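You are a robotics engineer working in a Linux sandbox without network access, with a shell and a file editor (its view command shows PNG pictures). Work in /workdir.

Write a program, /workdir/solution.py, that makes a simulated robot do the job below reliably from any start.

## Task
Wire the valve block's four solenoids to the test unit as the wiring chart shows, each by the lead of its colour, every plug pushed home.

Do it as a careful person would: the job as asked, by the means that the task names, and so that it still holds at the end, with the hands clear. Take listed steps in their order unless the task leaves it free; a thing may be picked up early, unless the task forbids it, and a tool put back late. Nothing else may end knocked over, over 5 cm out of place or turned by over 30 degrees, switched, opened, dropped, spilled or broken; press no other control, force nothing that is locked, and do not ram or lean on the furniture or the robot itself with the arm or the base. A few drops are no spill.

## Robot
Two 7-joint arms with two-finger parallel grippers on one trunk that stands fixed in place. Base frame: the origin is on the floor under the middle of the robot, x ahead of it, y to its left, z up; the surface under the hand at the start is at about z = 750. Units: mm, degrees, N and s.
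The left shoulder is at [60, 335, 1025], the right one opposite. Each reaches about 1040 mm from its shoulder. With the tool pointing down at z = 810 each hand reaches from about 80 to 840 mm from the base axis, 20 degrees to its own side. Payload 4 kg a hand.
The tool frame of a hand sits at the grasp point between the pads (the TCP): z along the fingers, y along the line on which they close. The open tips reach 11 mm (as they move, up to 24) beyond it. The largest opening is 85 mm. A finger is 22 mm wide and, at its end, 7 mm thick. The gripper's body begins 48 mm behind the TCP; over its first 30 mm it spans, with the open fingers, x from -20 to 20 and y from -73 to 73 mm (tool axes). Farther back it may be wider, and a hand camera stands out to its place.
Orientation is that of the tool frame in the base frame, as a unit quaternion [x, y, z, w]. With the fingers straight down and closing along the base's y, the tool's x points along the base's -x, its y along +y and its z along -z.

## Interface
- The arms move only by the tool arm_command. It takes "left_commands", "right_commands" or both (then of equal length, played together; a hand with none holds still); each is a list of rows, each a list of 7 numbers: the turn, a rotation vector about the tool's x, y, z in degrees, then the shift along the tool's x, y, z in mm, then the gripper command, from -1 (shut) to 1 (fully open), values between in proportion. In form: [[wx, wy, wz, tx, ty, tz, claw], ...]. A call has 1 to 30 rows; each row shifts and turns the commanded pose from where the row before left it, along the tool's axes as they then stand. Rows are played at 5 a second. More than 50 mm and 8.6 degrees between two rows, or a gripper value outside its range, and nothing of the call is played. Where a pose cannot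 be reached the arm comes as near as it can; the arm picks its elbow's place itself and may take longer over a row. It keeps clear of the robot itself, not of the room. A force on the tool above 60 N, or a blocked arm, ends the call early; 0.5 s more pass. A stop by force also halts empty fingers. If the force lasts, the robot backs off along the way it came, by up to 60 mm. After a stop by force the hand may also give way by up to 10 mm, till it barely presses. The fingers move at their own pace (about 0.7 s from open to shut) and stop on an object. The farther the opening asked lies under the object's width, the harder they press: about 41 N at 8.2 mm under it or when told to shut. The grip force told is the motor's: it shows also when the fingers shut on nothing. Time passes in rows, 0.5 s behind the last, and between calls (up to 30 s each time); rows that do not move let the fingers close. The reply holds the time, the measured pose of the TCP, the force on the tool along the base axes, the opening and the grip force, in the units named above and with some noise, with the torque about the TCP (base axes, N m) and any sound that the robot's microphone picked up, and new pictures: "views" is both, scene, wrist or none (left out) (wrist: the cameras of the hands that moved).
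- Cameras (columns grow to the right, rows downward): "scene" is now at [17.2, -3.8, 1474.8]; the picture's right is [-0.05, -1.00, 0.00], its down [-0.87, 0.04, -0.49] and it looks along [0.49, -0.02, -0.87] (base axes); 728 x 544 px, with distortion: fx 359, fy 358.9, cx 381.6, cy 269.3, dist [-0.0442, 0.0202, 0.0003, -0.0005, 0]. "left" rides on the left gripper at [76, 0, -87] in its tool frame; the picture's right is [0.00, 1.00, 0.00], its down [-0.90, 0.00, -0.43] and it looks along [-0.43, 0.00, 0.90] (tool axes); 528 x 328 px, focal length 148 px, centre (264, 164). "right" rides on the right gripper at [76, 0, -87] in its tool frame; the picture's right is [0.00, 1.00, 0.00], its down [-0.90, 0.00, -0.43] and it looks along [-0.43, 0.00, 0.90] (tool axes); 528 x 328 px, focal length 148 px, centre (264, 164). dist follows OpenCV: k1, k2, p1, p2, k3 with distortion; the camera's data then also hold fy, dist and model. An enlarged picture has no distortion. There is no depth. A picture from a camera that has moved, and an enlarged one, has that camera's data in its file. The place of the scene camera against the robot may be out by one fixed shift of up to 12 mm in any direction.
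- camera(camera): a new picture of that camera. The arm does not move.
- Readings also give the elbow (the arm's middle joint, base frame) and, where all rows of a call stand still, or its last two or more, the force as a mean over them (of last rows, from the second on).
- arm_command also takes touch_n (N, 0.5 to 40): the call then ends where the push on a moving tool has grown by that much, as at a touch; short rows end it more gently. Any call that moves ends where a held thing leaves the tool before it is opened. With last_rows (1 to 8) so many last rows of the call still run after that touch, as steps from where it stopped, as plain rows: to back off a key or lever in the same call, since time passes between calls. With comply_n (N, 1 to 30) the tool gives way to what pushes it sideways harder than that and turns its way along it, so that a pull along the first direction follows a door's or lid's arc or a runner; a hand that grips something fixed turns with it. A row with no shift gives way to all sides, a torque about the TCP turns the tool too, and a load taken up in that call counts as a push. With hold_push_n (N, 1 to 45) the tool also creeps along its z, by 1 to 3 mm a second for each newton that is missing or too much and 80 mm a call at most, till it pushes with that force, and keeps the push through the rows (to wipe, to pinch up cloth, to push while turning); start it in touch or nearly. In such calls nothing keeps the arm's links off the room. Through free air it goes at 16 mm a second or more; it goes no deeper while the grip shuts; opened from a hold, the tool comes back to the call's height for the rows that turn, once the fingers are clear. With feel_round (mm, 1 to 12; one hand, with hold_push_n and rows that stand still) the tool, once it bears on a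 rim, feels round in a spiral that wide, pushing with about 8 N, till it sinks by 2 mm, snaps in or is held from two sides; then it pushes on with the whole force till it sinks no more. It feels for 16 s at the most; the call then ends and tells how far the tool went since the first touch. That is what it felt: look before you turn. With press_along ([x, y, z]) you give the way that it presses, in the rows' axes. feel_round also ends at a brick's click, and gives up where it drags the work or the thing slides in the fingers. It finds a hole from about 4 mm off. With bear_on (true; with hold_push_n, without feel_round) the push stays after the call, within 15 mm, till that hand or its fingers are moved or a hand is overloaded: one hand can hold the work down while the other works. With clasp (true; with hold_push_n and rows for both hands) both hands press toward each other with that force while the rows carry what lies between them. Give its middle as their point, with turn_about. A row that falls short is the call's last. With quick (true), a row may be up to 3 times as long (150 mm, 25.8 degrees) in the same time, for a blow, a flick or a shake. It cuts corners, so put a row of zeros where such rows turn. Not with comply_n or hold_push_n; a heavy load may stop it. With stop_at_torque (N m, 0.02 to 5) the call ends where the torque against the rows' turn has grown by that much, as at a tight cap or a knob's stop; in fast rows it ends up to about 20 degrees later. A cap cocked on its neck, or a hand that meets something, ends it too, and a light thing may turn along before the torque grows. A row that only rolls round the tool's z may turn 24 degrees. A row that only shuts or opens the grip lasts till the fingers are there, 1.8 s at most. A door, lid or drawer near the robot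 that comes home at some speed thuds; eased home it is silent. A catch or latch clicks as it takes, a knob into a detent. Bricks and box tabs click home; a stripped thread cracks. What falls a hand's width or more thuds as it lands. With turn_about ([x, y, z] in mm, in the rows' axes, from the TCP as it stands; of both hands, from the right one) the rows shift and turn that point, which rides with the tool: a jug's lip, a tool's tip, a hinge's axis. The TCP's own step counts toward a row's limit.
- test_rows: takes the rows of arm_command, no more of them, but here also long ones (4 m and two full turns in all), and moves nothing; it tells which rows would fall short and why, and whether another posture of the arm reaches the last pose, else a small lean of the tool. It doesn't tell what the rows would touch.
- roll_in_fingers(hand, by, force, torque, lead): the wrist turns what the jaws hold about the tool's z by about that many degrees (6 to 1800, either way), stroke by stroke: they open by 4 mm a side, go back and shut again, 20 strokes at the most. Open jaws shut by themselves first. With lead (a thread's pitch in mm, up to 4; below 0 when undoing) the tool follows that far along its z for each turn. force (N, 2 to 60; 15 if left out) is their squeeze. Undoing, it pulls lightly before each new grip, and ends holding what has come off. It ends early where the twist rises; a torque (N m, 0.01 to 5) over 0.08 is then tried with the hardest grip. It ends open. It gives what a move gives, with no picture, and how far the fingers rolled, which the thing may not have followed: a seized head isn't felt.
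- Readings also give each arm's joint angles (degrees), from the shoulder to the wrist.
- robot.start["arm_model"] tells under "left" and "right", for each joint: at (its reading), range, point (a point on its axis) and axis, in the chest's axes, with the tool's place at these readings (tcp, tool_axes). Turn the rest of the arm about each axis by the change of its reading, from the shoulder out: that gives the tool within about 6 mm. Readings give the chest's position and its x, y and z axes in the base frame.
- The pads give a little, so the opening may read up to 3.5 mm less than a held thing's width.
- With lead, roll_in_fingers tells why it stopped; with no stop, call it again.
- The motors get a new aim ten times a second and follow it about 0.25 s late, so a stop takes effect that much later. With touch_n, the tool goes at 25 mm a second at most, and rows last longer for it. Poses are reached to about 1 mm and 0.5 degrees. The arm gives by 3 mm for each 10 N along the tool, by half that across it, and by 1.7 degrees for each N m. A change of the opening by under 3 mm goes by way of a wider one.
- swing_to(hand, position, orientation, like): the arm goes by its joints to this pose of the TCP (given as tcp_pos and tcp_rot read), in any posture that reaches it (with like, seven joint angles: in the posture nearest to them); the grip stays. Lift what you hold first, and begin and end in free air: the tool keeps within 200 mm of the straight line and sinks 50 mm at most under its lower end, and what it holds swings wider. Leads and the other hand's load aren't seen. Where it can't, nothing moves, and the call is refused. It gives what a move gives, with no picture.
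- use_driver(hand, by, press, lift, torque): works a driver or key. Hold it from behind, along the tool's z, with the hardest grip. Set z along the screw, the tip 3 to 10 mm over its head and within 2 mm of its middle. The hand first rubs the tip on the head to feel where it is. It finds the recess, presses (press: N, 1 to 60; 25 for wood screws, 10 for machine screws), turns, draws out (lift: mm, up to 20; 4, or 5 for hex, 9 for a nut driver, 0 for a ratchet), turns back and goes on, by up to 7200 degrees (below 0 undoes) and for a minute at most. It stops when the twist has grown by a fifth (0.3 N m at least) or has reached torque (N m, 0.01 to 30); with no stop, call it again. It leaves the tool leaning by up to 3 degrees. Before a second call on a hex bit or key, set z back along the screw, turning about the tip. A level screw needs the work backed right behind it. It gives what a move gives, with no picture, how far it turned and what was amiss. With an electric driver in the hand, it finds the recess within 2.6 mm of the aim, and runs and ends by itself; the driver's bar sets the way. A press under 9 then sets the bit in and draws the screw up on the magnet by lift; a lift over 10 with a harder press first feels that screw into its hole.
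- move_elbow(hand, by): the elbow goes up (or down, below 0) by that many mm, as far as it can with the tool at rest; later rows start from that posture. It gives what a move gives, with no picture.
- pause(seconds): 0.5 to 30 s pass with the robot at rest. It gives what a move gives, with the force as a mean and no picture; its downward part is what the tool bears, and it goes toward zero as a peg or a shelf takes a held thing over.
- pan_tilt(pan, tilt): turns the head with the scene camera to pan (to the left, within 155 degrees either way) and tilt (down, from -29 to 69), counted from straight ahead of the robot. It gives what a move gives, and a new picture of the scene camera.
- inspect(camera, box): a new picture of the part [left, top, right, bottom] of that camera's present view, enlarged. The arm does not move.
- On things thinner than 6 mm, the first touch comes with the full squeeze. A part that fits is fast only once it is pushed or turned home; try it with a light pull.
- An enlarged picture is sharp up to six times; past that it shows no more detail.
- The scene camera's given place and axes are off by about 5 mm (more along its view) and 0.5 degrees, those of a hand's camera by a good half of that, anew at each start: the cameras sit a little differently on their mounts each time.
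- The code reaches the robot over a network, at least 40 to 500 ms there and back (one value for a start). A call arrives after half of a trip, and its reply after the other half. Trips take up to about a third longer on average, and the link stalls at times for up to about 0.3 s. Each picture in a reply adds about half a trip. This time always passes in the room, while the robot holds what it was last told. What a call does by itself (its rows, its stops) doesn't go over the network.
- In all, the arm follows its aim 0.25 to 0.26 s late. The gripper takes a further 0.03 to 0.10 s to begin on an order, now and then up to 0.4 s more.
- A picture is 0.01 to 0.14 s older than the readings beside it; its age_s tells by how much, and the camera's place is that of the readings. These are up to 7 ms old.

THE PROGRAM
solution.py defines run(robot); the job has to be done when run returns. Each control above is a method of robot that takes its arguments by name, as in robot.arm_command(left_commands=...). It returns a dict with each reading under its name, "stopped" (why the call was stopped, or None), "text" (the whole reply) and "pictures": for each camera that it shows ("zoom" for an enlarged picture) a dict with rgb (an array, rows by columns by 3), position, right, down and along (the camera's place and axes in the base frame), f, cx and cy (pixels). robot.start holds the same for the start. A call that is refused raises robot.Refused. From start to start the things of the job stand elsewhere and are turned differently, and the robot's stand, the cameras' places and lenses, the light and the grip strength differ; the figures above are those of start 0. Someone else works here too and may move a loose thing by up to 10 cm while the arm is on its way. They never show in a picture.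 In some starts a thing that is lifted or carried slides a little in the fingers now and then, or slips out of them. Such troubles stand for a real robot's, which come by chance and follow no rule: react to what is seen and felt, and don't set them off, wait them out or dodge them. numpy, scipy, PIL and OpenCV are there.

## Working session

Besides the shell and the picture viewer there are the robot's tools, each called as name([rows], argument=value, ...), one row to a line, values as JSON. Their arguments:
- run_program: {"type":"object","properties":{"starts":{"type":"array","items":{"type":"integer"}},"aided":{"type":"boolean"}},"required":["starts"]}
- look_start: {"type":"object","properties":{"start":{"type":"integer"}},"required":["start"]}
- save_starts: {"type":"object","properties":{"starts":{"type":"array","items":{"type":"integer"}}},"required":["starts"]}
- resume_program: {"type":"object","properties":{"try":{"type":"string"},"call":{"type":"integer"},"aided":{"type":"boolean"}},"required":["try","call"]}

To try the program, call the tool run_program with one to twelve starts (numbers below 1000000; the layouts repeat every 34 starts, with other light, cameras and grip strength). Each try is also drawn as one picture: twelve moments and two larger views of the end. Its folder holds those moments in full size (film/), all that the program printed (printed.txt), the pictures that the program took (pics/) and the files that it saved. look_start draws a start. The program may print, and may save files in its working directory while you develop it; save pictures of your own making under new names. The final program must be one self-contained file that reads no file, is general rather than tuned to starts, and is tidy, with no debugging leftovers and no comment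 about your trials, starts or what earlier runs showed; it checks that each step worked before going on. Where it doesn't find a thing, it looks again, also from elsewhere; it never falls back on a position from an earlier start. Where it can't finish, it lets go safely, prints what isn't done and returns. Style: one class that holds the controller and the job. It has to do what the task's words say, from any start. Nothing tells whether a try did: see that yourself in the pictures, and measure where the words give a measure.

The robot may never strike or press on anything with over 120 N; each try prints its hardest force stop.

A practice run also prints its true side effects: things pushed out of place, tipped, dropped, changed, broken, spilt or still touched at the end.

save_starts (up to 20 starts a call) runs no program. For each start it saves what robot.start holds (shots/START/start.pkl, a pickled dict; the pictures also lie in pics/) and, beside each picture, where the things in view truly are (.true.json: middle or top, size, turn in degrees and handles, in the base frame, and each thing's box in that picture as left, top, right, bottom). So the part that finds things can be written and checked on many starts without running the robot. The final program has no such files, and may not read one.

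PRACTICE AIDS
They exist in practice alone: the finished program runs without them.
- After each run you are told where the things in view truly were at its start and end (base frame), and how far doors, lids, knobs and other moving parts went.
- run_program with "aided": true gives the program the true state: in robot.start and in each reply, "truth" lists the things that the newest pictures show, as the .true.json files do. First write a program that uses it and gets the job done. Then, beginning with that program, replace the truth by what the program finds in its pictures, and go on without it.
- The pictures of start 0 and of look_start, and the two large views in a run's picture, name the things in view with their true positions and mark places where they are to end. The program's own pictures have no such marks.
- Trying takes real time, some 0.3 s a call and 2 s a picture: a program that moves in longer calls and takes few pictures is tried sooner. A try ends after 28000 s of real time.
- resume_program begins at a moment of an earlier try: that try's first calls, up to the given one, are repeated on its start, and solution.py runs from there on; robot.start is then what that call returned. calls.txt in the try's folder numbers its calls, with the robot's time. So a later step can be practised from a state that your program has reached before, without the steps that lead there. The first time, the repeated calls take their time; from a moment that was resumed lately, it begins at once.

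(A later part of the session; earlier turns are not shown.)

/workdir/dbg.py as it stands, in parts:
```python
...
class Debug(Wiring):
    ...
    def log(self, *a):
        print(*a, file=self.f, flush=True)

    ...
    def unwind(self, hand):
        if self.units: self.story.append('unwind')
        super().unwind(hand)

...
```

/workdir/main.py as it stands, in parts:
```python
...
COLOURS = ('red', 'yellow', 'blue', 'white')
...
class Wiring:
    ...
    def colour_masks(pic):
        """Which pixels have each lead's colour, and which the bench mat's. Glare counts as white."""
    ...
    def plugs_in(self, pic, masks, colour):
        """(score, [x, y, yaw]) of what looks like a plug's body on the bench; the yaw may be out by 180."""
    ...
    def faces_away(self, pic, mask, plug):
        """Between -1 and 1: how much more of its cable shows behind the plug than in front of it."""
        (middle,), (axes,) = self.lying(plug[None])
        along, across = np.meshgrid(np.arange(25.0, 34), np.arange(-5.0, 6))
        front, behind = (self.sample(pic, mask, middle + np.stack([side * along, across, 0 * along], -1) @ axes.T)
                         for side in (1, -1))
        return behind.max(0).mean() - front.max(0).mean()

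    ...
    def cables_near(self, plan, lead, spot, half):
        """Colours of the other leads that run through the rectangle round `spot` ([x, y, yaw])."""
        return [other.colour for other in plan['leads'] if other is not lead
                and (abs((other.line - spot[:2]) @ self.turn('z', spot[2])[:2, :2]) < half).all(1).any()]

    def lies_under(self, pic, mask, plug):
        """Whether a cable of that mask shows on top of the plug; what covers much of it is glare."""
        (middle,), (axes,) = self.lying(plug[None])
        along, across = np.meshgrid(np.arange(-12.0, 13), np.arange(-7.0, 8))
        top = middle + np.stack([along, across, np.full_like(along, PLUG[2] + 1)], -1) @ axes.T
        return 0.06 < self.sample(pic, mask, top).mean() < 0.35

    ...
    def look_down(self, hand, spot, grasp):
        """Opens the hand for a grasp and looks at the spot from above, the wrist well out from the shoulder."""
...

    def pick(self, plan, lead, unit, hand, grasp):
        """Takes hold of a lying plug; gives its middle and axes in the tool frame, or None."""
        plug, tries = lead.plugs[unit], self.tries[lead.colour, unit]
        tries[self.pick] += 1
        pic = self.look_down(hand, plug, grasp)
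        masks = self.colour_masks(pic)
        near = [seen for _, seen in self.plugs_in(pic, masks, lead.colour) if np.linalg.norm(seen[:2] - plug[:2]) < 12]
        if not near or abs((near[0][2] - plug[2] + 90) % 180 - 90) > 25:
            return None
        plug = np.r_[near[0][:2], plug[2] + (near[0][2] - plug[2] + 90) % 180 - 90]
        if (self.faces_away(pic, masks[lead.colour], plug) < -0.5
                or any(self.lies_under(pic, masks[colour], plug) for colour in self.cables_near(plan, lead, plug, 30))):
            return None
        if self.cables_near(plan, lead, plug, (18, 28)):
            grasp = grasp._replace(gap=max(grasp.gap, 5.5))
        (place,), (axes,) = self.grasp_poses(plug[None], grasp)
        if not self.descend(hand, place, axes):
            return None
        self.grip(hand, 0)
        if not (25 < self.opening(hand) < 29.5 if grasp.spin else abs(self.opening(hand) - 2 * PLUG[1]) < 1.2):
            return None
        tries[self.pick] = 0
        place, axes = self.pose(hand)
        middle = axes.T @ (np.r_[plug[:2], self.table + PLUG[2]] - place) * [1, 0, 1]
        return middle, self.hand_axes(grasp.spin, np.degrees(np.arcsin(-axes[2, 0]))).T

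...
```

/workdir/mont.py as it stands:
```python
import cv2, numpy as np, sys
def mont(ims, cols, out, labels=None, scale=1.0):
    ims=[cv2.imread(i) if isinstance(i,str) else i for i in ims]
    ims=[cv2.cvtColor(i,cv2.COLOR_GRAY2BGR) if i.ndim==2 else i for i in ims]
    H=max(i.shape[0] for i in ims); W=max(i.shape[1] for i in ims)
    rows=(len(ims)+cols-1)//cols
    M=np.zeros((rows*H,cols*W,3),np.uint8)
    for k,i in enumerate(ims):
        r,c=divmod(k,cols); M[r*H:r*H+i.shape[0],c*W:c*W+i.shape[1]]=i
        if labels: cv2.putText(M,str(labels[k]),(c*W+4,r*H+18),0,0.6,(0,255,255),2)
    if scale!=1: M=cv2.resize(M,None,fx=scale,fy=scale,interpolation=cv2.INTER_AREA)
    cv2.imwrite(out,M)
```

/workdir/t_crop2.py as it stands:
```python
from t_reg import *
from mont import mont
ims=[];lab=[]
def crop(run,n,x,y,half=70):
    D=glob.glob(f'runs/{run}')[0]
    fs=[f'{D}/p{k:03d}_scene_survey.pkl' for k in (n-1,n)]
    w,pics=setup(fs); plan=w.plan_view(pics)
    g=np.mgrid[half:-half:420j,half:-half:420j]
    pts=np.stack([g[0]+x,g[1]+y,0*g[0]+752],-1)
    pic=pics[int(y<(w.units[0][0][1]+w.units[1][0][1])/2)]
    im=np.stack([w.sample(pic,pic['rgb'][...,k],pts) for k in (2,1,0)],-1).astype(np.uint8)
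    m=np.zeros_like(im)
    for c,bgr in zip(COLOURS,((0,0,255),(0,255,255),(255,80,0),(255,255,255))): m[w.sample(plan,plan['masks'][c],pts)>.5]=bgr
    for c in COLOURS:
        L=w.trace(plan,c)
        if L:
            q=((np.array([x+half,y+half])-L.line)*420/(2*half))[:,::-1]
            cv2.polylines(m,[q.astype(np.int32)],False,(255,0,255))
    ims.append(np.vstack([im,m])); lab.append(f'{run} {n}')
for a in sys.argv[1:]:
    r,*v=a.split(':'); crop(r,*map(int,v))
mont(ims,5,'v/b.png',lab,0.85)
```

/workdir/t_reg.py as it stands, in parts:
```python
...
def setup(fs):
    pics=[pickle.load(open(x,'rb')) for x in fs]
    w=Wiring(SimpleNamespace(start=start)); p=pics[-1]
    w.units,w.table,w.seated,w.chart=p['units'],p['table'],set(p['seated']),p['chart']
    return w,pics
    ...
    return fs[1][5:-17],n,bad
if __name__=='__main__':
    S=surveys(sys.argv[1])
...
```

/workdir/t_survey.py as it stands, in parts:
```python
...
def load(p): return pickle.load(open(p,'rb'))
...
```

```bash
cd /workdir && python - <<'E'
s=open('main.py').read()
def rep(a,b):
    global s
    assert s.count(a)==1,(s.count(a),a)
    s=s.replace(a,b)
i=s.index("    def pick(self"); j=s.index("        if self.cables_near(plan, lead, plug, (18, 28)):")
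s=s[:i]+'''    def plug_in_close(self, pic, plan, lead, plug):
        """The plug's [x, y, yaw] in a hand's picture; None unless it lies there uncovered, on its own cable."""
        masks = self.colour_masks(pic)
        near = [seen for colour in dict.fromkeys((lead.colour, 'white')) for _, seen in self.plugs_in(pic, masks, colour)
                if np.linalg.norm(seen[:2] - plug[:2]) < 12]
        turned = (near[0][2] - plug[2] + 90) % 180 - 90 if near else 90
        if abs(turned) > 25:
            return None
        plug = np.r_[near[0][:2], plug[2] + turned]
        tails = {colour: self.faces_away(pic, masks[colour], plug) for colour in COLOURS}
        covered = any(self.lies_under(pic, masks[colour], plug) for colour in self.cables_near(plan, lead, plug, 30))
        return None if covered or tails[lead.colour] < max(tails.values()) - 0.6 else plug

    def pick(self, plan, lead, unit, hand, grasp):
        """Takes hold of a lying plug; gives its middle and axes in the tool frame, or None."""
        tries = self.tries[lead.colour, unit]
        tries[self.pick] += 1
        plug = self.plug_in_close(self.look_down(hand, lead.plugs[unit], grasp), plan, lead, lead.plugs[unit])
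        if plug is None:
            return None
'''+s[j:]
s=s.replace('plug_in_close','plug_close_up')
open('main.py','w').write(s)
E
cat > t_pick.py <<'E'
from t_reg import *
def onep(a):
    f,c,plug=a
    w,(pic,)=setup([f]); lead=SimpleNamespace(colour=c)
    r=w.plug_close_up(pic,{'leads':[]},lead,plug); masks=w.colour_masks(pic)
    T=[t for t in pic['truth'] or [] if t['name']==c+' plug']
    if r is None: return f,c,'REFUSED',[(round(s,2),p.round().tolist()) for s,p in w.plugs_in(pic,masks,c)],plug
    tails=[round(float(w.faces_away(pic,masks[k],r)),1) for k in COLOURS]
    under=[k for k in COLOURS if k!=c and w.lies_under(pic,masks[k],r)]
    t=min(T,key=lambda t:np.hypot(*(r[:2]-t['centre'][:2])))
    e=np.r_[r[:2]-t['centre'][:2],(r[2]-t['yaw']-90+180)%360-180]
    if tails[COLOURS.index(c)]<0.7 or under or abs(e[:2]).max()>2.5 or abs(e[2])>6: return f,c,tails,under,e.round(1)
if __name__=='__main__':
    A=[]
    for D in sorted(sum((glob.glob(p) for p in sys.argv[1].split(',')),[])):
        for m in re.finditer(r'PICK \w+ (\w+) \d \[([^]]*)\].*\n(?:   #.*\n)*   pic (\w+)',open(D+'/log.txt').read()):
            A.append((f'{D}/{m[3]}.pkl',m[1],np.array(m[2].split(),float)))
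    with Pool(2) as P: R=P.map(onep,A)
    for r in R:
        if r: print(*r)
    print(len(A))
E
OMP_NUM_THREADS=1 python t_pick.py 'runs/01[1-3]*' | cut -c6-170; python t_crop2.py 008_start11:51:450:-250 012_start38:43:400:35 013_start38:25:540:-350
```

```text
011_start14/p019_right_pick.pkl white REFUSED [(np.float64(0.32), [668.0, -298.0, -12.0]), (np.float64(0.35), [664.0, -313.0, 85.0]), (np.float64(0.92), [608.0, -314
011_start14/p022_right_pick.pkl white REFUSED [(np.float64(0.32), [669.0, -297.0, -19.0]), (np.float64(0.32), [665.0, -314.0, 83.0]), (np.float64(0.91), [607.0, -314
012_start44/p041_right_pick.pkl blue [0.0, 0.0, 1.0, 0.0] ['yellow'] [0.4 0.3 1.7]
012_start44/p075_right_pick.pkl blue [0.0, 0.0, 1.0, -1.0] [] [-0.3 -0.2  8.7]
012_start51/p125_right_pick.pkl white [0.0, 0.0, 0.0, 1.0] [] [-1.000e-01 -1.000e-01 -1.794e+02]
```

View /workdir/v/b.png

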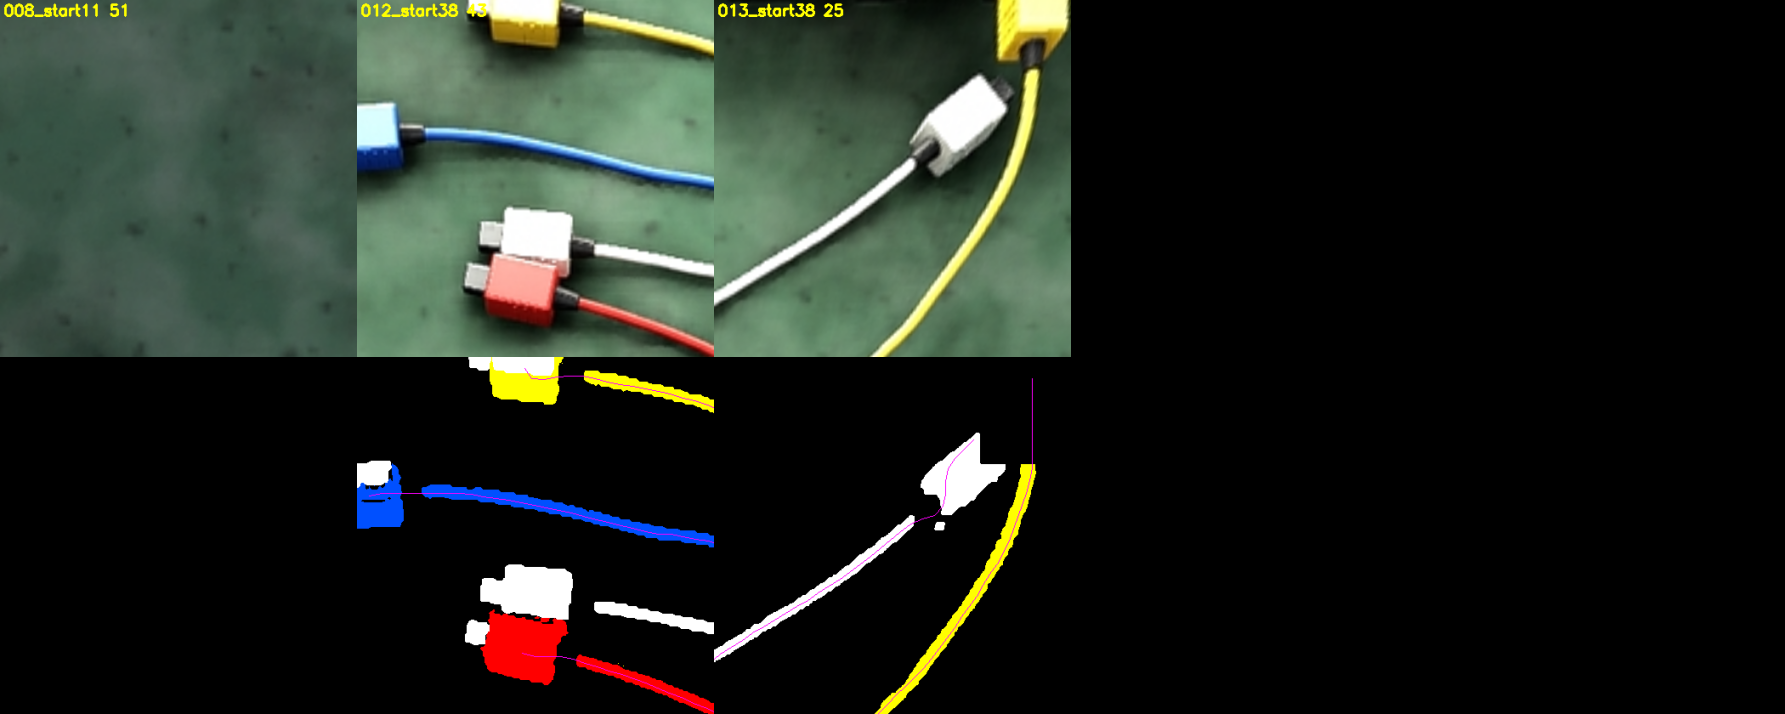

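```bash
cd /workdir && sed -i "s/        if self.units: self.story.append('unwind')/        if self.units: self.log('UNWIND')/" dbg.py && cat main.py dbg.py > solution.py && python -c "import solution"
```

```text
(no output)
```

run_program(starts=[72,75,76,77,78,79,80,82,83,84,86,87], aided=true)

```text
start 72: the program ran to its end; ended at 504 s after 251 calls; force stops 0; side effects: none; picture: runs/014_start72/film.png
truly, at the start (base frame, mm): red lead middle [346.0, -228.0, 753.0]; red plug middle [359.0, 20.0, 758.0], turned -3.0 degrees; red plug middle [334.0, -476.0, 758.0], turned 177.0 degrees; yellow lead middle [521.0, -35.0, 753.0]; yellow plug middle [486.0, 211.0, 758.0], turned 8.0 degrees; yellow plug middle [556.0, -280.0, 758.0], turned -172.0 degrees; blue lead middle [420.0, -152.0, 753.0]; blue plug middle [411.0, 95.0, 758.0], turned 2.0 degrees; blue plug middle [429.0, -400.0, 758.0], turned -178.0 degrees; white lead middle [492.0, -102.0, 754.0]; white plug middle [537.0, 130.0, 758.0], turned -17.0 degrees; white plug middle [533.0, -340.0, 758.0], turned -163.0 degrees; apply piston middle [545.0, -623.0, 757.0], turned -90.0 degrees; splined hub middle [420.0, -640.0, 774.0], turned -90.0 degrees; lugged steel plate middle [526.0, -765.0, 812.0], turned -90.0 degrees; lugged steel plate middle [486.0, -765.0, 812.0], turned -90.0 degrees
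truly, at the end (base frame, mm): red lead middle [478.0, -108.0, 773.0]; red plug middle [572.0, 62.0, 792.0], turned -89.0 degrees; red plug middle [572.0, -285.0, 792.0], turned -90.0 degrees; yellow lead middle [500.0, -182.0, 776.0]; yellow plug middle [572.0, 14.0, 793.0], turned -89.0 degrees; yellow plug middle [572.0, -381.0, 793.0], turned -92.0 degrees; blue lead middle [451.0, -124.0, 770.0]; blue plug middle [572.0, -34.0, 792.0], turned -90.0 degrees; blue plug middle [572.0, -238.0, 793.0], turned -90.0 degrees; white lead middle [462.0, -186.0, 766.0]; white plug middle [572.0, -82.0, 793.0], turned -90.0 degrees; white plug middle [572.0, -333.0, 792.0], turned -91.0 degrees; planet carrier middle [495.0, 565.0, 786.0], turned -90.0 degrees; pinion washer middle [425.0, 430.0, 762.0], turned -90.0 degrees; pin cap middle [370.0, 430.0, 755.0], turned -90.0 degrees; needle bearing middle [485.0, 430.0, 760.0], turned -90.0 degrees
seated 8 elbow 1252.0 aside-y1E aside-w0E y1 w1 y0 w0 r0 r1 b0 b1

start 75: the program ran to its end; ended at 435 s after 228 calls; force stops 0; side effects: none; picture: runs/014_start75/film.png
truly, at the start (base frame, mm): red lead middle [402.0, 27.0, 753.0]; red plug middle [379.0, 274.0, 758.0], turned 5.0 degrees; red plug middle [424.0, -220.0, 758.0], turned -175.0 degrees; yellow lead middle [312.0, -68.0, 753.0]; yellow plug middle [279.0, 178.0, 758.0], turned 8.0 degrees; yellow plug middle [346.0, -314.0, 758.0], turned -172.0 degrees; blue lead middle [393.0, -121.0, 753.0]; blue plug middle [401.0, 127.0, 758.0], turned 0.0 degrees; blue plug middle [385.0, -369.0, 758.0], turned 178.0 degrees; white lead middle [516.0, -120.0, 753.0]; white plug middle [507.0, 128.0, 758.0], turned 2.0 degrees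; white plug middle [525.0, -368.0, 758.0], turned -178.0 degrees; planet pinion middle [500.0, 400.0, 760.0], turned -90.0 degrees; needle bearing middle [435.0, 410.0, 760.0], turned -90.0 degrees; pinion washer middle [375.0, 410.0, 762.0], turned -90.0 degrees; planet pinion middle [500.0, 470.0, 760.0], turned -90.0 degrees
truly, at the end (base frame, mm): red lead middle [428.0, -6.0, 773.0]; red plug middle [522.0, 162.0, 793.0], turned -90.0 degrees; red plug middle [522.0, -186.0, 792.0], turned -91.0 degrees; yellow lead middle [447.0, -83.0, 784.0]; yellow plug middle [522.0, 114.0, 792.0], turned -90.0 degrees; yellow plug middle [522.0, -282.0, 792.0], turned -91.0 degrees; blue lead middle [400.0, -25.0, 769.0]; blue plug middle [521.0, 66.0, 792.0], turned -89.0 degrees; blue plug middle [522.0, -138.0, 792.0], turned -90.0 degrees; white lead middle [406.0, -103.0, 768.0]; white plug middle [521.0, 18.0, 793.0], turned -90.0 degrees; white plug middle [522.0, -234.0, 792.0], turned -90.0 degrees; lugged steel plate middle [396.0, -665.0, 812.0], turned -90.0 degrees; splined hub middle [370.0, -540.0, 774.0], turned -90.0 degrees; lugged steel plate middle [436.0, -665.0, 812.0], turned -90.0 degrees; pinion washer middle [375.0, 470.0, 762.0], turned -90.0 degrees
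seated 8 elbow 1326.0 aside-w0E w0 b0 r1 r0 b1 w1 y1 y0

start 76: the program ran to its end; ended at 450 s after 243 calls; force stops 0; side effects: none; picture: runs/014_start76/film.png
truly, at the start (base frame, mm): red lead middle [259.0, -4.0, 753.0]; red plug middle [270.0, 243.0, 758.0], turned -3.0 degrees; red plug middle [247.0, -252.0, 758.0], turned 177.0 degrees; yellow lead middle [389.0, 47.0, 754.0]; yellow plug middle [426.0, 292.0, 758.0], turned -9.0 degrees; yellow plug middle [349.0, -198.0, 758.0], turned 171.0 degrees; blue lead middle [379.0, -15.0, 753.0]; blue plug middle [355.0, 227.0, 758.0], turned -1.0 degrees; blue plug middle [397.0, -257.0, 758.0], turned 174.0 degrees; white lead middle [413.0, -93.0, 753.0]; white plug middle [426.0, 154.0, 758.0], turned -3.0 degrees; white plug middle [400.0, -341.0, 758.0], turned 178.0 degrees; wiring chart middle [773.0, -25.0, 883.0], turned -94.0 degrees; apply piston middle [495.0, -523.0, 757.0], turned -90.0 degrees; planet pinion middle [500.0, 400.0, 760.0], turned -90.0 degrees; needle bearing middle [435.0, 410.0, 760.0], turned -90.0 degrees
truly, at the end (base frame, mm): red lead middle [428.0, -6.0, 772.0]; red plug middle [522.0, 162.0, 792.0], turned -89.0 degrees; red plug middle [522.0, -185.0, 792.0], turned -92.0 degrees; yellow lead middle [447.0, -83.0, 779.0]; yellow plug middle [521.0, 113.0, 793.0], turned -88.0 degrees; yellow plug middle [522.0, -281.0, 792.0], turned -92.0 degrees; blue lead middle [401.0, -21.0, 771.0]; blue plug middle [522.0, 66.0, 793.0], turned -90.0 degrees; blue plug middle [522.0, -138.0, 793.0], turned -90.0 degrees; white lead middle [409.0, -92.0, 768.0]; white plug middle [522.0, 18.0, 792.0], turned -90.0 degrees; white plug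 middle [522.0, -234.0, 793.0], turned -90.0 degrees; lugged steel plate middle [396.0, -665.0, 812.0], turned -90.0 degrees; splined hub middle [370.0, -540.0, 774.0], turned -90.0 degrees; lugged steel plate middle [436.0, -665.0, 812.0], turned -90.0 degrees; pinion washer middle [375.0, 470.0, 762.0], turned -90.0 degrees
seated 8 elbow 1317.8 y1 draw-y0 r1@22 b1 !pick(30) w0 r0 y0 w1 b0 b1

start 77: the program ran to its end; ended at 509 s after 245 calls; force stops 0; side effects: none; picture: runs/014_start77/film.png
truly, at the start (base frame, mm): red lead middle [368.0, -41.0, 753.0]; red plug middle [321.0, 202.0, 758.0], turned 12.0 degrees; red plug middle [409.0, -283.0, 758.0], turned -174.0 degrees; yellow lead middle [360.0, 109.0, 753.0]; yellow plug middle [328.0, 356.0, 758.0], turned 10.0 degrees; yellow plug middle [383.0, -138.0, 758.0], turned -178.0 degrees; blue lead middle [518.0, 129.0, 753.0]; blue plug middle [482.0, 374.0, 758.0], turned 8.0 degrees; blue plug middle [553.0, -117.0, 758.0], turned -172.0 degrees; white lead middle [506.0, -7.0, 753.0]; white plug middle [480.0, 240.0, 758.0], turned 6.0 degrees; white plug middle [533.0, -253.0, 758.0], turned -174.0 degrees; pinion washer middle [425.0, 510.0, 762.0], turned -90.0 degrees; needle bearing middle [485.0, 510.0, 760.0], turned -90.0 degrees; planet pinion middle [550.0, 500.0, 760.0], turned -90.0 degrees; pin cap middle [370.0, 510.0, 755.0], turned -90.0 degrees
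truly, at the end (base frame, mm): red lead middle [476.0, 93.0, 777.0]; red plug middle [571.0, 262.0, 793.0], turned -89.0 degrees; red plug middle [572.0, -85.0, 792.0], turned -91.0 degrees; yellow lead middle [497.0, 18.0, 784.0]; yellow plug middle [572.0, 214.0, 793.0], turned -90.0 degrees; yellow plug middle [572.0, -181.0, 793.0], turned -91.0 degrees; blue lead middle [453.0, 82.0, 768.0]; blue plug middle [572.0, 166.0, 792.0], turned -90.0 degrees; blue plug middle [572.0, -38.0, 793.0], turned -90.0 degrees; white lead middle [458.0, 1.0, 768.0]; white plug middle [572.0, 118.0, 792.0], turned -90.0 degrees; white plug middle [572.0, -134.0, 792.0], turned -90.0 degrees; lugged steel plate middle [446.0, -565.0, 812.0], turned -90.0 degrees; lugged steel plate middle [486.0, -565.0, 812.0], turned -90.0 degrees; lugged steel plate middle [526.0, -565.0, 812.0], turned -90.0 degrees; pinion washer middle [425.0, 510.0, 762.0], turned -90.0 degrees
seated 8 elbow 1195.9 aside-b1E w1 b1 y1 w0 b0 r1 aside-r0E r0 y0

start 78: the program ran to its end; ended at 557 s after 277 calls; force stops 0; side effects: none; picture: runs/014_start78/film.png
truly, at the start (base frame, mm): red lead middle [368.0, 22.0, 753.0]; red plug middle [344.0, 269.0, 758.0], turned 6.0 degrees; red plug middle [392.0, -224.0, 758.0], turned -174.0 degrees; yellow lead middle [474.0, -47.0, 754.0]; yellow plug middle [430.0, 194.0, 758.0], turned 5.0 degrees; yellow plug middle [496.0, -288.0, 758.0], turned 176.0 degrees; blue lead middle [449.0, 25.0, 754.0]; blue plug middle [479.0, 269.0, 758.0], turned -8.0 degrees; blue plug middle [443.0, -222.0, 758.0], turned 177.0 degrees; white lead middle [514.0, -26.0, 753.0]; white plug middle [532.0, 221.0, 758.0], turned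 -5.0 degrees; white plug middle [473.0, -270.0, 758.0], turned 168.0 degrees; apply piston middle [545.0, -573.0, 757.0], turned -90.0 degrees; splined hub middle [420.0, -590.0, 774.0], turned -90.0 degrees; lugged steel plate middle [526.0, -715.0, 812.0], turned -90.0 degrees; lugged steel plate middle [486.0, -715.0, 812.0], turned -90.0 degrees
truly, at the end (base frame, mm): red lead middle [480.0, -56.0, 775.0]; red plug middle [572.0, 112.0, 792.0], turned -89.0 degrees; red plug middle [572.0, -235.0, 792.0], turned -92.0 degrees; yellow lead middle [495.0, -133.0, 777.0]; yellow plug middle [572.0, 63.0, 792.0], turned -88.0 degrees; yellow plug middle [572.0, -331.0, 792.0], turned -91.0 degrees; blue lead middle [453.0, -66.0, 769.0]; blue plug middle [572.0, 16.0, 793.0], turned -90.0 degrees; blue plug middle [572.0, -188.0, 792.0], turned -90.0 degrees; white lead middle [468.0, -133.0, 767.0]; white plug middle [572.0, -32.0, 793.0], turned -90.0 degrees; white plug middle [572.0, -284.0, 792.0], turned -90.0 degrees; pinion washer middle [425.0, 480.0, 762.0], turned -90.0 degrees; splined hub middle [420.0, -590.0, 774.0], turned -90.0 degrees; pin cap middle [370.0, 480.0, 755.0], turned -90.0 degrees; pinion washer middle [425.0, 420.0, 762.0], turned -90.0 degrees
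seated 8 elbow 1293.8 draw-y1 aside-y1E w1 r1 y0 y1 !insert b1 w0@22 r0 b0 y1

start 79: the program ran to its end; ended at 463 s after 240 calls; force stops 0; side effects: none; picture: runs/014_start79/film.png
truly, at the start (base frame, mm): red lead middle [511.0, -129.0, 753.0]; red plug middle [519.0, 119.0, 758.0], turned -2.0 degrees; red plug middle [502.0, -377.0, 758.0], turned 178.0 degrees; yellow lead middle [382.0, -21.0, 753.0]; yellow plug middle [392.0, 227.0, 758.0], turned -2.0 degrees; yellow plug middle [372.0, -269.0, 758.0], turned 178.0 degrees; blue lead middle [477.0, -58.0, 753.0]; blue plug middle [482.0, 190.0, 758.0], turned -1.0 degrees; blue plug middle [472.0, -306.0, 758.0], turned 179.0 degrees; white lead middle [587.0, 54.0, 753.0]; white plug middle [589.0, 302.0, 758.0], turned 0.0 degrees; white plug middle [585.0, -194.0, 758.0], turned 180.0 degrees; needle bearing middle [535.0, 410.0, 760.0], turned -90.0 degrees; pinion washer middle [475.0, 410.0, 762.0], turned -90.0 degrees; planet pinion middle [600.0, 400.0, 760.0], turned -90.0 degrees; pin cap middle [420.0, 410.0, 755.0], turned -90.0 degrees
truly, at the end (base frame, mm): red lead middle [530.0, -14.0, 768.0]; red plug middle [622.0, 162.0, 792.0], turned -89.0 degrees; red plug middle [622.0, -186.0, 793.0], turned -90.0 degrees; yellow lead middle [551.0, -81.0, 775.0]; yellow plug middle [622.0, 114.0, 792.0], turned -89.0 degrees; yellow plug middle [622.0, -281.0, 792.0], turned -91.0 degrees; blue lead middle [501.0, -23.0, 769.0]; blue plug middle [622.0, 66.0, 792.0], turned -90.0 degrees; blue plug middle [622.0, -138.0, 792.0], turned -90.0 degrees; white lead middle [521.0, -74.0, 769.0]; white plug middle [622.0, 18.0, 792.0], turned -91.0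 degrees; white plug middle [622.0, -233.0, 792.0], turned -91.0 degrees; splined hub middle [470.0, -540.0, 774.0], turned -90.0 degrees; pin cap middle [420.0, 470.0, 755.0], turned -90.0 degrees; pin cap middle [420.0, 530.0, 755.0], turned -90.0 degrees; pinion washer middle [475.0, 470.0, 762.0], turned -90.0 degrees
seated 8 elbow 1276.4 aside-w1E w1 y1 y0 w0 r0 r1 b0 b1

start 80: the program ran to its end; ended at 550 s after 272 calls; force stops 0; side effects: none; picture: runs/014_start80/film.png
truly, at the start (base frame, mm): red lead middle [264.0, 69.0, 753.0]; red plug middle [275.0, 316.0, 758.0], turned -3.0 degrees; red plug middle [253.0, -179.0, 758.0], turned 177.0 degrees; yellow lead middle [477.0, 128.0, 753.0]; yellow plug middle [445.0, 371.0, 758.0], turned 7.0 degrees; yellow plug middle [511.0, -116.0, 758.0], turned -174.0 degrees; blue lead middle [411.0, -14.0, 753.0]; blue plug middle [411.0, 234.0, 758.0], turned 0.0 degrees; blue plug middle [412.0, -262.0, 758.0], turned -180.0 degrees; white lead middle [506.0, 101.0, 754.0]; white plug middle [508.0, 345.0, 758.0], turned 19.0 degrees; white plug middle [446.0, -138.0, 758.0], turned 170.0 degrees; pinion washer middle [375.0, 510.0, 762.0], turned -90.0 degrees; needle bearing middle [435.0, 510.0, 760.0], turned -90.0 degrees; planet pinion middle [500.0, 500.0, 760.0], turned -90.0 degrees; pin cap middle [320.0, 510.0, 755.0], turned -90.0 degrees
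truly, at the end (base frame, mm): red lead middle [431.0, 82.0, 773.0]; red plug middle [522.0, 262.0, 792.0], turned -89.0 degrees; red plug middle [522.0, -85.0, 792.0], turned -91.0 degrees; yellow lead middle [450.0, 23.0, 775.0]; yellow plug middle [522.0, 213.0, 792.0], turned -87.0 degrees; yellow plug middle [522.0, -181.0, 792.0], turned -93.0 degrees; blue lead middle [443.0, 39.0, 770.0]; blue plug middle [521.0, 166.0, 792.0], turned -89.0 degrees; blue plug middle [522.0, -38.0, 793.0], turned -90.0 degrees; white lead middle [430.0, 33.0, 770.0]; white plug middle [522.0, 118.0, 793.0], turned -90.0 degrees; white plug middle [522.0, -133.0, 792.0], turned -91.0 degrees; lugged steel plate middle [396.0, -565.0, 812.0], turned -90.0 degrees; lugged steel plate middle [436.0, -565.0, 812.0], turned -90.0 degrees; lugged steel plate middle [476.0, -565.0, 812.0], turned -90.0 degrees; lugged steel plate middle [516.0, -565.0, 812.0], turned -90.0 degrees
seated 8 elbow 1222.8 aside-y1E aside-w0E w1 LOST !carry b0 r0@30 r1 y0 w1 y1 b1 w0

start 82: the program ran to its end; ended at 500 s after 266 calls; force stops 1, the hardest at 207 N; side effects: none; picture: runs/014_start82/film.png
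truly, at the start (base frame, mm): red lead middle [329.0, -65.0, 754.0]; red plug middle [382.0, 160.0, 758.0], turned -30.0 degrees; red plug middle [349.0, -306.0, 758.0], turned -180.0 degrees; yellow lead middle [343.0, 67.0, 753.0]; yellow plug middle [301.0, 294.0, 758.0], turned -6.0 degrees; yellow plug middle [411.0, -158.0, 758.0], turned -180.0 degrees; blue lead middle [430.0, 36.0, 753.0]; blue plug middle [399.0, 282.0, 758.0], turned 7.0 degrees; blue plug middle [460.0, -210.0, 758.0], turned -173.0 degrees; white lead middle [570.0, -87.0, 753.0]; white plug middle [530.0, 158.0, 758.0], turned 9.0 degrees; white plug middle [610.0, -332.0, 758.0], turned -171.0 degrees
truly, at the end (base frame, mm): red lead middle [485.0, -24.0, 775.0]; red plug middle [572.0, 162.0, 792.0], turned -89.0 degrees; red plug middle [572.0, -186.0, 792.0], turned -90.0 degrees; yellow lead middle [500.0, -80.0, 777.0]; yellow plug middle [572.0, 114.0, 792.0], turned -88.0 degrees; yellow plug middle [572.0, -282.0, 792.0], turned -91.0 degrees; blue lead middle [452.0, -18.0, 769.0]; blue plug middle [572.0, 66.0, 792.0], turned -90.0 degrees; blue plug middle [572.0, -138.0, 792.0], turned -90.0 degrees; white lead middle [456.0, -102.0, 766.0]; white plug middle [572.0, 18.0, 792.0], turned -89.0 degrees; white plug middle [572.0, -234.0, 792.0], turned -90.0 degrees; splined hub middle [420.0, -540.0, 774.0], turned -90.0 degrees; lugged steel plate middle [446.0, -665.0, 812.0], turned -90.0 degrees; pinion washer middle [425.0, 470.0, 762.0], turned -90.0 degrees; pinion washer middle [425.0, 530.0, 762.0], turned -90.0 degrees
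seated 8 elbow 1294.1 aside-w0E aside-w1E !pick(36) aside-w1E !pick(36) draw-w1 w0 r0 y0 b1 !pick(0) b0 r1 w1 y1 b1

start 83: the program ran to its end; ended at 520 s after 234 calls; force stops 0; side effects: none; picture: runs/014_start83/film.png
truly, at the start (base frame, mm): red lead middle [401.0, 1.0, 754.0]; red plug middle [404.0, 247.0, 758.0], turned -3.0 degrees; red plug middle [377.0, -242.0, 758.0], turned 167.0 degrees; yellow lead middle [383.0, -102.0, 753.0]; yellow plug middle [342.0, 140.0, 758.0], turned 5.0 degrees; yellow plug middle [407.0, -343.0, 758.0], turned 175.0 degrees; blue lead middle [497.0, -180.0, 754.0]; blue plug middle [542.0, 64.0, 758.0], turned -10.0 degrees; blue plug middle [450.0, -423.0, 758.0], turned 169.0 degrees; white lead middle [506.0, -75.0, 753.0]; white plug middle [465.0, 155.0, 758.0], turned -5.0 degrees; white plug middle [540.0, -304.0, 758.0], turned 170.0 degrees; pinion washer middle [425.0, 360.0, 762.0], turned -90.0 degrees; needle bearing middle [485.0, 360.0, 760.0], turned -90.0 degrees; planet pinion middle [550.0, 350.0, 760.0], turned -90.0 degrees; pin cap middle [370.0, 360.0, 755.0], turned -90.0 degrees
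truly, at the end (base frame, mm): red lead middle [477.0, -58.0, 775.0]; red plug middle [572.0, 112.0, 793.0], turned -90.0 degrees; red plug middle [572.0, -236.0, 792.0], turned -91.0 degrees; yellow lead middle [497.0, -133.0, 780.0]; yellow plug middle [572.0, 64.0, 792.0], turned -89.0 degrees; yellow plug middle [572.0, -332.0, 792.0], turned -92.0 degrees; blue lead middle [453.0, -103.0, 767.0]; blue plug middle [572.0, 16.0, 792.0], turned -90.0 degrees; blue plug middle [572.0, -188.0, 792.0], turned -89.0 degrees; white lead middle [458.0, -142.0, 769.0]; white plug middle [572.0, -32.0, 793.0], turned -90.0 degrees; white plug middle [572.0, -284.0, 793.0], turned -91.0 degrees; pinion washer middle [425.0, 480.0, 762.0], turned -90.0 degrees; pin cap middle [370.0, 480.0, 755.0], turned -90.0 degrees; splined hub middle [420.0, -590.0, 774.0], turned -90.0 degrees; pinion washer middle [425.0, 420.0, 762.0], turned -90.0 degrees
seated 8 elbow 1279.3 aside-b0E aside-w1E b0 r1 b1 y1 w1 y0 w0 r0

start 84: the program ran to its end; ended at 496 s after 242 calls; force stops 0; side effects: none; picture: runs/014_start84/film.png
truly, at the start (base frame, mm): red lead middle [307.0, 12.0, 753.0]; red plug middle [312.0, 260.0, 758.0], turned -1.0 degrees; red plug middle [301.0, -236.0, 758.0], turned 179.0 degrees; yellow lead middle [419.0, 19.0, 753.0]; yellow plug middle [409.0, 267.0, 758.0], turned 2.0 degrees; yellow plug middle [428.0, -228.0, 758.0], turned -178.0 degrees; blue lead middle [480.0, -43.0, 753.0]; blue plug middle [484.0, 204.0, 758.0], turned -2.0 degrees; blue plug middle [482.0, -290.0, 758.0], turned 179.0 degrees; white lead middle [537.0, -209.0, 753.0]; white plug middle [486.0, 34.0, 758.0], turned 14.0 degrees; white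 plug middle [593.0, -450.0, 758.0], turned -161.0 degrees; wiring chart middle [766.0, -89.0, 883.0], turned -87.0 degrees; apply piston middle [495.0, -573.0, 757.0], turned -90.0 degrees; planet pinion middle [500.0, 350.0, 760.0], turned -90.0 degrees; needle bearing middle [435.0, 360.0, 760.0], turned -90.0 degrees
truly, at the end (base frame, mm): red lead middle [430.0, -52.0, 775.0]; red plug middle [522.0, 112.0, 793.0], turned -90.0 degrees; red plug middle [522.0, -235.0, 792.0], turned -92.0 degrees; yellow lead middle [444.0, -133.0, 778.0]; yellow plug middle [522.0, 64.0, 793.0], turned -88.0 degrees; yellow plug middle [522.0, -331.0, 792.0], turned -92.0 degrees; blue lead middle [407.0, -56.0, 769.0]; blue plug middle [522.0, 16.0, 793.0], turned -90.0 degrees; blue plug middle [521.0, -187.0, 793.0], turned -91.0 degrees; white lead middle [407.0, -168.0, 768.0]; white plug middle [522.0, -32.0, 792.0], turned -89.0 degrees; white plug middle [522.0, -284.0, 793.0], turned -90.0 degrees; pinion washer middle [375.0, 480.0, 762.0], turned -90.0 degrees; needle bearing middle [435.0, 480.0, 760.0], turned -90.0 degrees; planet carrier middle [445.0, 615.0, 786.0], turned -90.0 degrees; pinion washer middle [375.0, 420.0, 762.0], turned -90.0 degrees
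seated 8 elbow 1242.1 aside-w0E aside-w1E w0 y1 r1 b1 y0 r0 b0 w1

start 86: the program ran to its end; ended at 616 s after 285 calls; force stops 0; side effects: none; picture: runs/014_start86/film.png
truly, at the start (base frame, mm): red lead middle [317.0, 69.0, 753.0]; red plug middle [358.0, 314.0, 758.0], turned -10.0 degrees; red plug middle [276.0, -176.0, 758.0], turned 170.0 degrees; yellow lead middle [421.0, 71.0, 753.0]; yellow plug middle [414.0, 318.0, 758.0], turned 2.0 degrees; yellow plug middle [428.0, -177.0, 758.0], turned -178.0 degrees; blue lead middle [487.0, -138.0, 754.0]; blue plug middle [471.0, 107.0, 758.0], turned 2.0 degrees; blue plug middle [511.0, -384.0, 758.0], turned -176.0 degrees; white lead middle [461.0, -70.0, 754.0]; white plug middle [456.0, 173.0, 758.0], turned -11.0 degrees; white plug middle [482.0, -316.0, 758.0], turned -175.0 degrees; wiring chart middle [766.0, -25.0, 883.0], turned -85.0 degrees; planet pinion middle [500.0, 400.0, 760.0], turned -90.0 degrees; apply piston middle [495.0, -523.0, 757.0], turned -90.0 degrees; needle bearing middle [435.0, 410.0, 760.0], turned -90.0 degrees
truly, at the end (base frame, mm): red lead middle [437.0, -24.0, 772.0]; red plug middle [522.0, 162.0, 792.0], turned -89.0 degrees; red plug middle [522.0, -186.0, 793.0], turned -90.0 degrees; yellow lead middle [445.0, -78.0, 779.0]; yellow plug middle [522.0, 114.0, 792.0], turned -88.0 degrees; yellow plug middle [522.0, -281.0, 792.0], turned -93.0 degrees; blue lead middle [412.0, -71.0, 770.0]; blue plug middle [522.0, 66.0, 792.0], turned -89.0 degrees; blue plug middle [522.0, -138.0, 793.0], turned -89.0 degrees; white lead middle [408.0, -92.0, 766.0]; white plug middle [522.0, 18.0, 792.0], turned -91.0 degrees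; white plug middle [521.0, -233.0, 792.0], turned -93.0 degrees; lugged steel plate middle [396.0, -665.0, 812.0], turned -90.0 degrees; splined hub middle [370.0, -540.0, 774.0], turned -90.0 degrees; lugged steel plate middle [436.0, -665.0, 812.0], turned -90.0 degrees; pinion washer middle [375.0, 530.0, 762.0], turned -90.0 degrees
seated 8 elbow 1301.2 aside-b0E w1 b0 w0 r0 y0 aside-y1 !pick(30) aside-b1 y1 !pick(30) y1 !pick(30) y1 !pick(30) draw-y1 aside-y1 r1 b1 y1

start 87: the program ran to its end; ended at 782 s after 393 calls; force stops 0; side effects: none; picture: runs/014_start87/film.png
truly, at the start (base frame, mm): red lead middle [415.0, -177.0, 753.0]; red plug middle [411.0, 71.0, 758.0], turned 1.0 degrees; red plug middle [419.0, -425.0, 758.0], turned -179.0 degrees; yellow lead middle [331.0, 18.0, 754.0]; yellow plug middle [306.0, 264.0, 758.0], turned 6.0 degrees; yellow plug middle [353.0, -228.0, 758.0], turned -174.0 degrees; blue lead middle [298.0, 7.0, 753.0]; blue plug middle [348.0, 247.0, 758.0], turned -5.0 degrees; blue plug middle [296.0, -238.0, 758.0], turned -171.0 degrees; white lead middle [484.0, 14.0, 753.0]; white plug middle [459.0, 260.0, 758.0], turned 6.0 degrees; white plug middle [508.0, -233.0, 758.0], turned -174.0 degrees; apply piston middle [495.0, -523.0, 757.0], turned -90.0 degrees; splined hub middle [370.0, -540.0, 774.0], turned -90.0 degrees; wiring chart middle [778.0, -88.0, 883.0], turned -91.0 degrees; lugged steel plate middle [476.0, -665.0, 812.0], turned -90.0 degrees
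truly, at the end (base frame, mm): red lead middle [434.0, -1.0, 777.0]; red plug middle [522.0, 162.0, 793.0], turned -90.0 degrees; red plug middle [522.0, -186.0, 792.0], turned -90.0 degrees; yellow lead middle [452.0, -83.0, 772.0]; yellow plug middle [522.0, 114.0, 792.0], turned -89.0 degrees; yellow plug middle [522.0, -282.0, 792.0], turned -90.0 degrees; blue lead middle [416.0, -5.0, 767.0]; blue plug middle [522.0, 66.0, 792.0], turned -90.0 degrees; blue plug middle [522.0, -138.0, 792.0], turned -90.0 degrees; white lead middle [431.0, -68.0, 766.0]; white plug middle [522.0, 19.0, 792.0], turned -91.0 degrees; white plug middle [522.0, -234.0, 792.0], turned -90.0 degrees; lugged steel plate middle [396.0, -665.0, 812.0], turned -90.0 degrees; pinion washer middle [375.0, 530.0, 762.0], turned -90.0 degrees; pinion washer middle [375.0, 470.0, 762.0], turned -90.0 degrees; splined hub middle [370.0, -540.0, 774.0], turned -90.0 degrees
seated 8 elbow 1319.4 aside-w1E w1 y1 b1 y0 b0 draw-r0 r1 w0 r0 !pick(19) r0 POP POP POP !insert press-b0 press-b1 press-r1 press-w0 press-w1 press-y0 press-y1 aside-r0 r0
```

```bash
cd /workdir && grep -n -i 'above\|overload\|too high\|60 N\|block' runs/014_start82/log.txt | cut -c1-330 | head; awk '/PICK right blue 1/{n++} n==1' runs/014_start82/log.txt | head -14 | sed 's/ j\[[^]]*\]//' | cut -c1-250; grep -n 'SURVEY' runs/014_start82/log.txt | cut -c1-210 | sed -n '7,10p'
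```

```text
PICK right blue 1 [ 422.6 -215.9  -88.3] (0.0, 14.0, 2.0, 2.0, 30.0)
   #142 t273 arm_c r  [424.4, -292.7, 907.9] F[0.6, -0.2, -0.4] o30.4 e1424  
   pic p040_right_pick
   #144 t274 arm_c r  [421.9, -208.4, 891.8] F[-0.9, 0.0, -0.1] o30.4 e1404  
   #145 t279 arm_c r touch5 [422.6, -207.1, 803.0] F[0.0, 0.2, -0.5] o30.4 e1371  
   #146 t280 arm_c r touch4 [423.8, -205.9, 780.9] F[0.0, -0.6, 0.1] o30.4 e1358  
   #147 t281 arm_c r touch4 [421.9, -206.7, 782.3] F[0.2, 0.7, 0.5] o30.4 e1355  
   #148 t282 arm_c r touch4 [422.0, -207.9, 781.2] F[0.8, 0.3, 0.5] o30.4 e1357  
   #149 t284 arm_c r  [427.6, -202.1, 816.9] F[-3.0, -3.4, -8.6] o0.0 e1378 the force on the tool passed its limit at 207 N (the readings are from after the stop) ['stops so far: 1, the hardest at 207 N']
PICK FAILED
   #150 t285 arm_c r  [441.2, -187.2, 853.0] F[0.4, -0.2, 0.0] o9.9 e1394  ['stops so far: 1, the hardest at 207 N']
   #151 t287 arm_c r  [431.7, -183.2, 888.9] F[-0.2, -0.2, -0.6] o9.9 e1405  ['stops so far: 1, the hardest at 207 N']
   #152 t289 arm_c r  [401.4, -500.1, 1080.0] F[0.1, 0.0, 0.0] o9.9 e1442  ['stops so far: 1, the hardest at 207 N']
   pic p041_scene_survey
190:SURVEY #117 plan035 red L530 - [346, -229, -88] | yellow L515 [300, 294, 85] [409, -160, -91] | blue L510 [398, 280, 96] [423, -216, -87] | white L535 - [527, -236, -11] out [-1, -1]
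225:SURVEY #141 plan039 red L530 - [346, -228, -89] | yellow L530 - [409, -160, -94] | blue L515 [398, 280, 96] [423, -216, -88] | white L535 - [527, -236, -11] out [-2, -2, -1]
246:SURVEY #154 plan042 red L530 - [345, -222, -91] | yellow L530 - [447, -159, -69] | blue L510 [397, 277, 92] [389, -215, -106] | white L535 - [510, -273, -18] out [-2, -2, -1]
279:SURVEY #178 plan046 red L530 - [345, -222, -90] | yellow L530 - [448, -161, -68] | blue L525 - [393, -214, -99] | white L535 - [510, -273, -20] out [-2, -1, -1, -2]
```

```bash
cd /workdir && python - <<'E'
from t_reg import *
from mont import mont
pic=pickle.load(open('runs/014_start82/p040_right_pick.pkl','rb'))
print([ (t['name'],t['centre'],t['tilt'],t['yaw'],t['foot_top_z']) for t in pic['truth'] if 'plug' in t['name'] and t['centre'][1]<0])
w,pics=setup([f'runs/014_start82/p{k:03d}_scene_survey.pkl' for k in (38,39)]); print(w.table)
mont([pic['rgb'][...,::-1].copy(),pics[1]['rgb'][...,::-1].copy()],2,'v/b.png',['pick','survey'],1.0)
E
grep -n '^149\|^ *149' runs/014_start82/calls.txt | cut -c1-300; sed -n '146,152p' runs/014_start82/calls.txt | cut -c1-200
```

```text
[('red plug', [346.0, -227.0, 758.0], 90, -180.0, [750.0, 766.0]), ('yellow plug', [410.0, -159.0, 758.0], 90, 180.0, [750.0, 766.0]), ('blue plug', [423.0, -215.0, 758.0], 90, -177.0, [750.0, 766.0]), ('white plug', [522.0, -233.0, 758.0], 89, -100.0, [750.0, 766.0])]
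750.3408555121587
149:149 283.7 s arm_command
146 280.4 s arm_command
147 281.4 s arm_command
148 282.4 s arm_command
149 283.7 s arm_command
150 285.4 s arm_command
151 286.6 s arm_command
152 289.4 s arm_command
```

View /workdir/v/b.png

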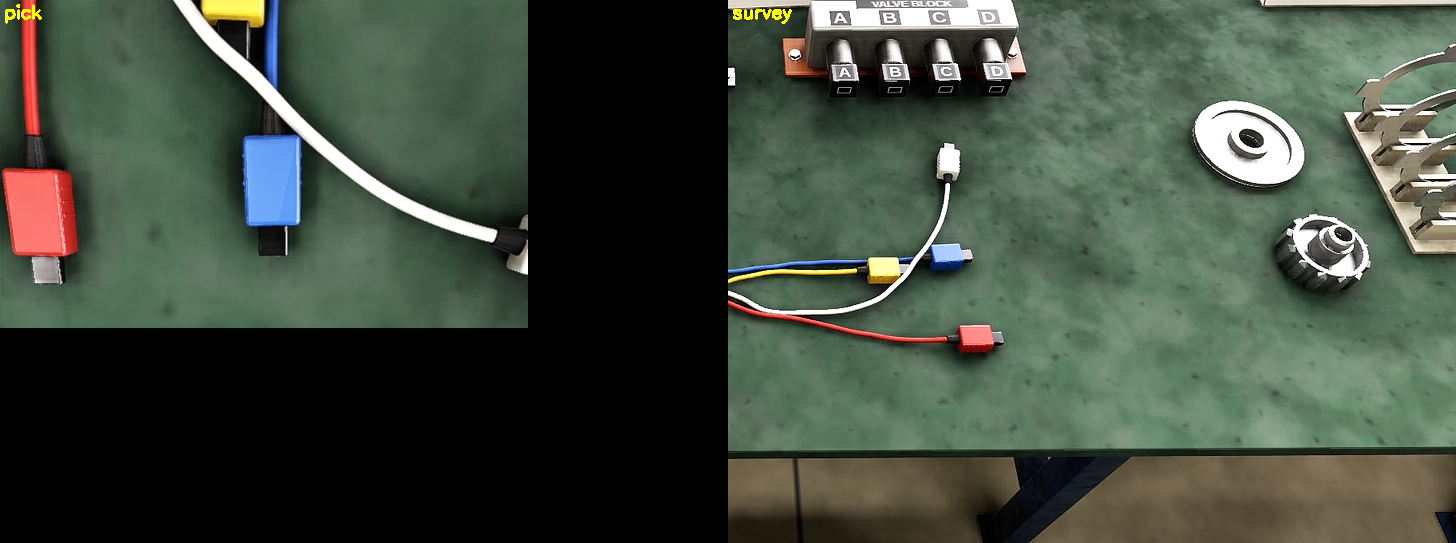

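```bash
cd /workdir && cat > e1.py <<'E'
import cv2, numpy as np
def run(robot):
    def shot(n):
        p=robot.inspect(camera='right',box=[184,110,344,270])['pictures']['zoom']
        cv2.imwrite(f'e{n}.png',p['rgb'][...,::-1])
    shot(0)
    for n,wd in enumerate((26,22,18.5,15,11,0)):
        r=robot.arm_command(right_commands=[[0,0,0,0,0,0,wd/42.6-1]])
        print(wd,r['right_tcp_pos'],r['right_ft_force'],r['right_opening'],r['right_grasp_force'],r['stopped'])
        shot(n+1)
E
cp e1.py solution.py
```

```text
(no output)
```

resume_program(try="014_start82", call=148)

```text
start 82: the program ran to its end; ended at 291 s after 13 calls; force stops 0; side effects: blue lead b is still touched; white lead is still touched; picture: runs/015_start82/film.png
truly, at the start (base frame, mm): red lead middle [329.0, -65.0, 754.0]; red plug middle [382.0, 160.0, 758.0], turned -30.0 degrees; red plug middle [349.0, -306.0, 758.0], turned -180.0 degrees; yellow lead middle [343.0, 67.0, 753.0]; yellow plug middle [301.0, 294.0, 758.0], turned -6.0 degrees; yellow plug middle [411.0, -158.0, 758.0], turned -180.0 degrees; blue lead middle [430.0, 36.0, 753.0]; blue plug middle [399.0, 282.0, 758.0], turned 7.0 degrees; blue plug middle [460.0, -210.0, 758.0], turned -173.0 degrees; white lead middle [570.0, -87.0, 753.0]; white plug middle [530.0, 158.0, 758.0], turned 9.0 degrees; white plug middle [610.0, -332.0, 758.0], turned -171.0 degrees
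truly, at the end (base frame, mm): red lead middle [413.0, 11.0, 762.0]; red plug middle [572.0, 162.0, 792.0], turned -90.0 degrees; red plug middle [345.0, -222.0, 758.0], turned 179.0 degrees; yellow lead middle [421.0, 53.0, 762.0]; yellow plug middle [572.0, 114.0, 792.0], turned -90.0 degrees; yellow plug middle [410.0, -153.0, 758.0], turned 179.0 degrees; blue lead middle [408.0, 33.0, 753.0]; blue plug middle [400.0, 281.0, 758.0], turned 8.0 degrees; blue plug middle [422.0, -215.0, 758.0], turned -178.0 degrees; white lead middle [429.0, -87.0, 764.0]; white plug middle [572.0, 18.0, 792.0], turned -90.0 degrees; white plug middle [496.0, -267.0, 758.0], turned -122.0 degrees; pinion washer middle [425.0, 470.0, 762.0], turned -90.0 degrees; pinion washer middle [425.0, 530.0, 762.0], turned -90.0 degrees; pin cap middle [370.0, 470.0, 755.0], turned -90.0 degrees; pin cap middle [370.0, 530.0, 755.0], turned -90.0 degrees
26 [422.0, -206.7, 780.6] [-0.7, -0.2, -0.5] 25.7 0.4 None
22 [422.0, -206.6, 780.6] [-0.3, 0.4, -0.2] 21.8 1.1 None
18.5 [422.0, -206.6, 780.7] [-0.4, -0.4, -0.1] 19.7 3.0 None
15 [422.0, -206.6, 780.8] [-0.1, 0.0, 1.2] 18.0 7.6 None
11 [421.9, -206.6, 780.8] [0.4, -0.8, 0.5] 18.0 19.2 None
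0 [422.0, -206.6, 780.8] [-0.5, -0.5, 0.8] 18.0 20.0 None
```

```bash
cd /workdir && python -c "
from mont import mont; import glob
fs=sorted(glob.glob('runs/015_start82/e?.png')); mont(fs,4,'v/b.png',[f[-6:] for f in fs],0.9)"; cat > e1.py <<'E'
import cv2, numpy as np
def run(robot):
    r=robot.arm_command(right_commands=[[0,0,0,0,0,0,-1]])
    print(r['right_tcp_pos'],r['right_ft_force'],r['right_opening'],r['right_grasp_force'],r['stopped'])
    p=robot.inspect(camera='right',box=[184,110,344,270])['pictures']['zoom']
    cv2.imwrite('e0.png',p['rgb'][...,::-1])
E
cp e1.py solution.py
```

```text
(no output)
```

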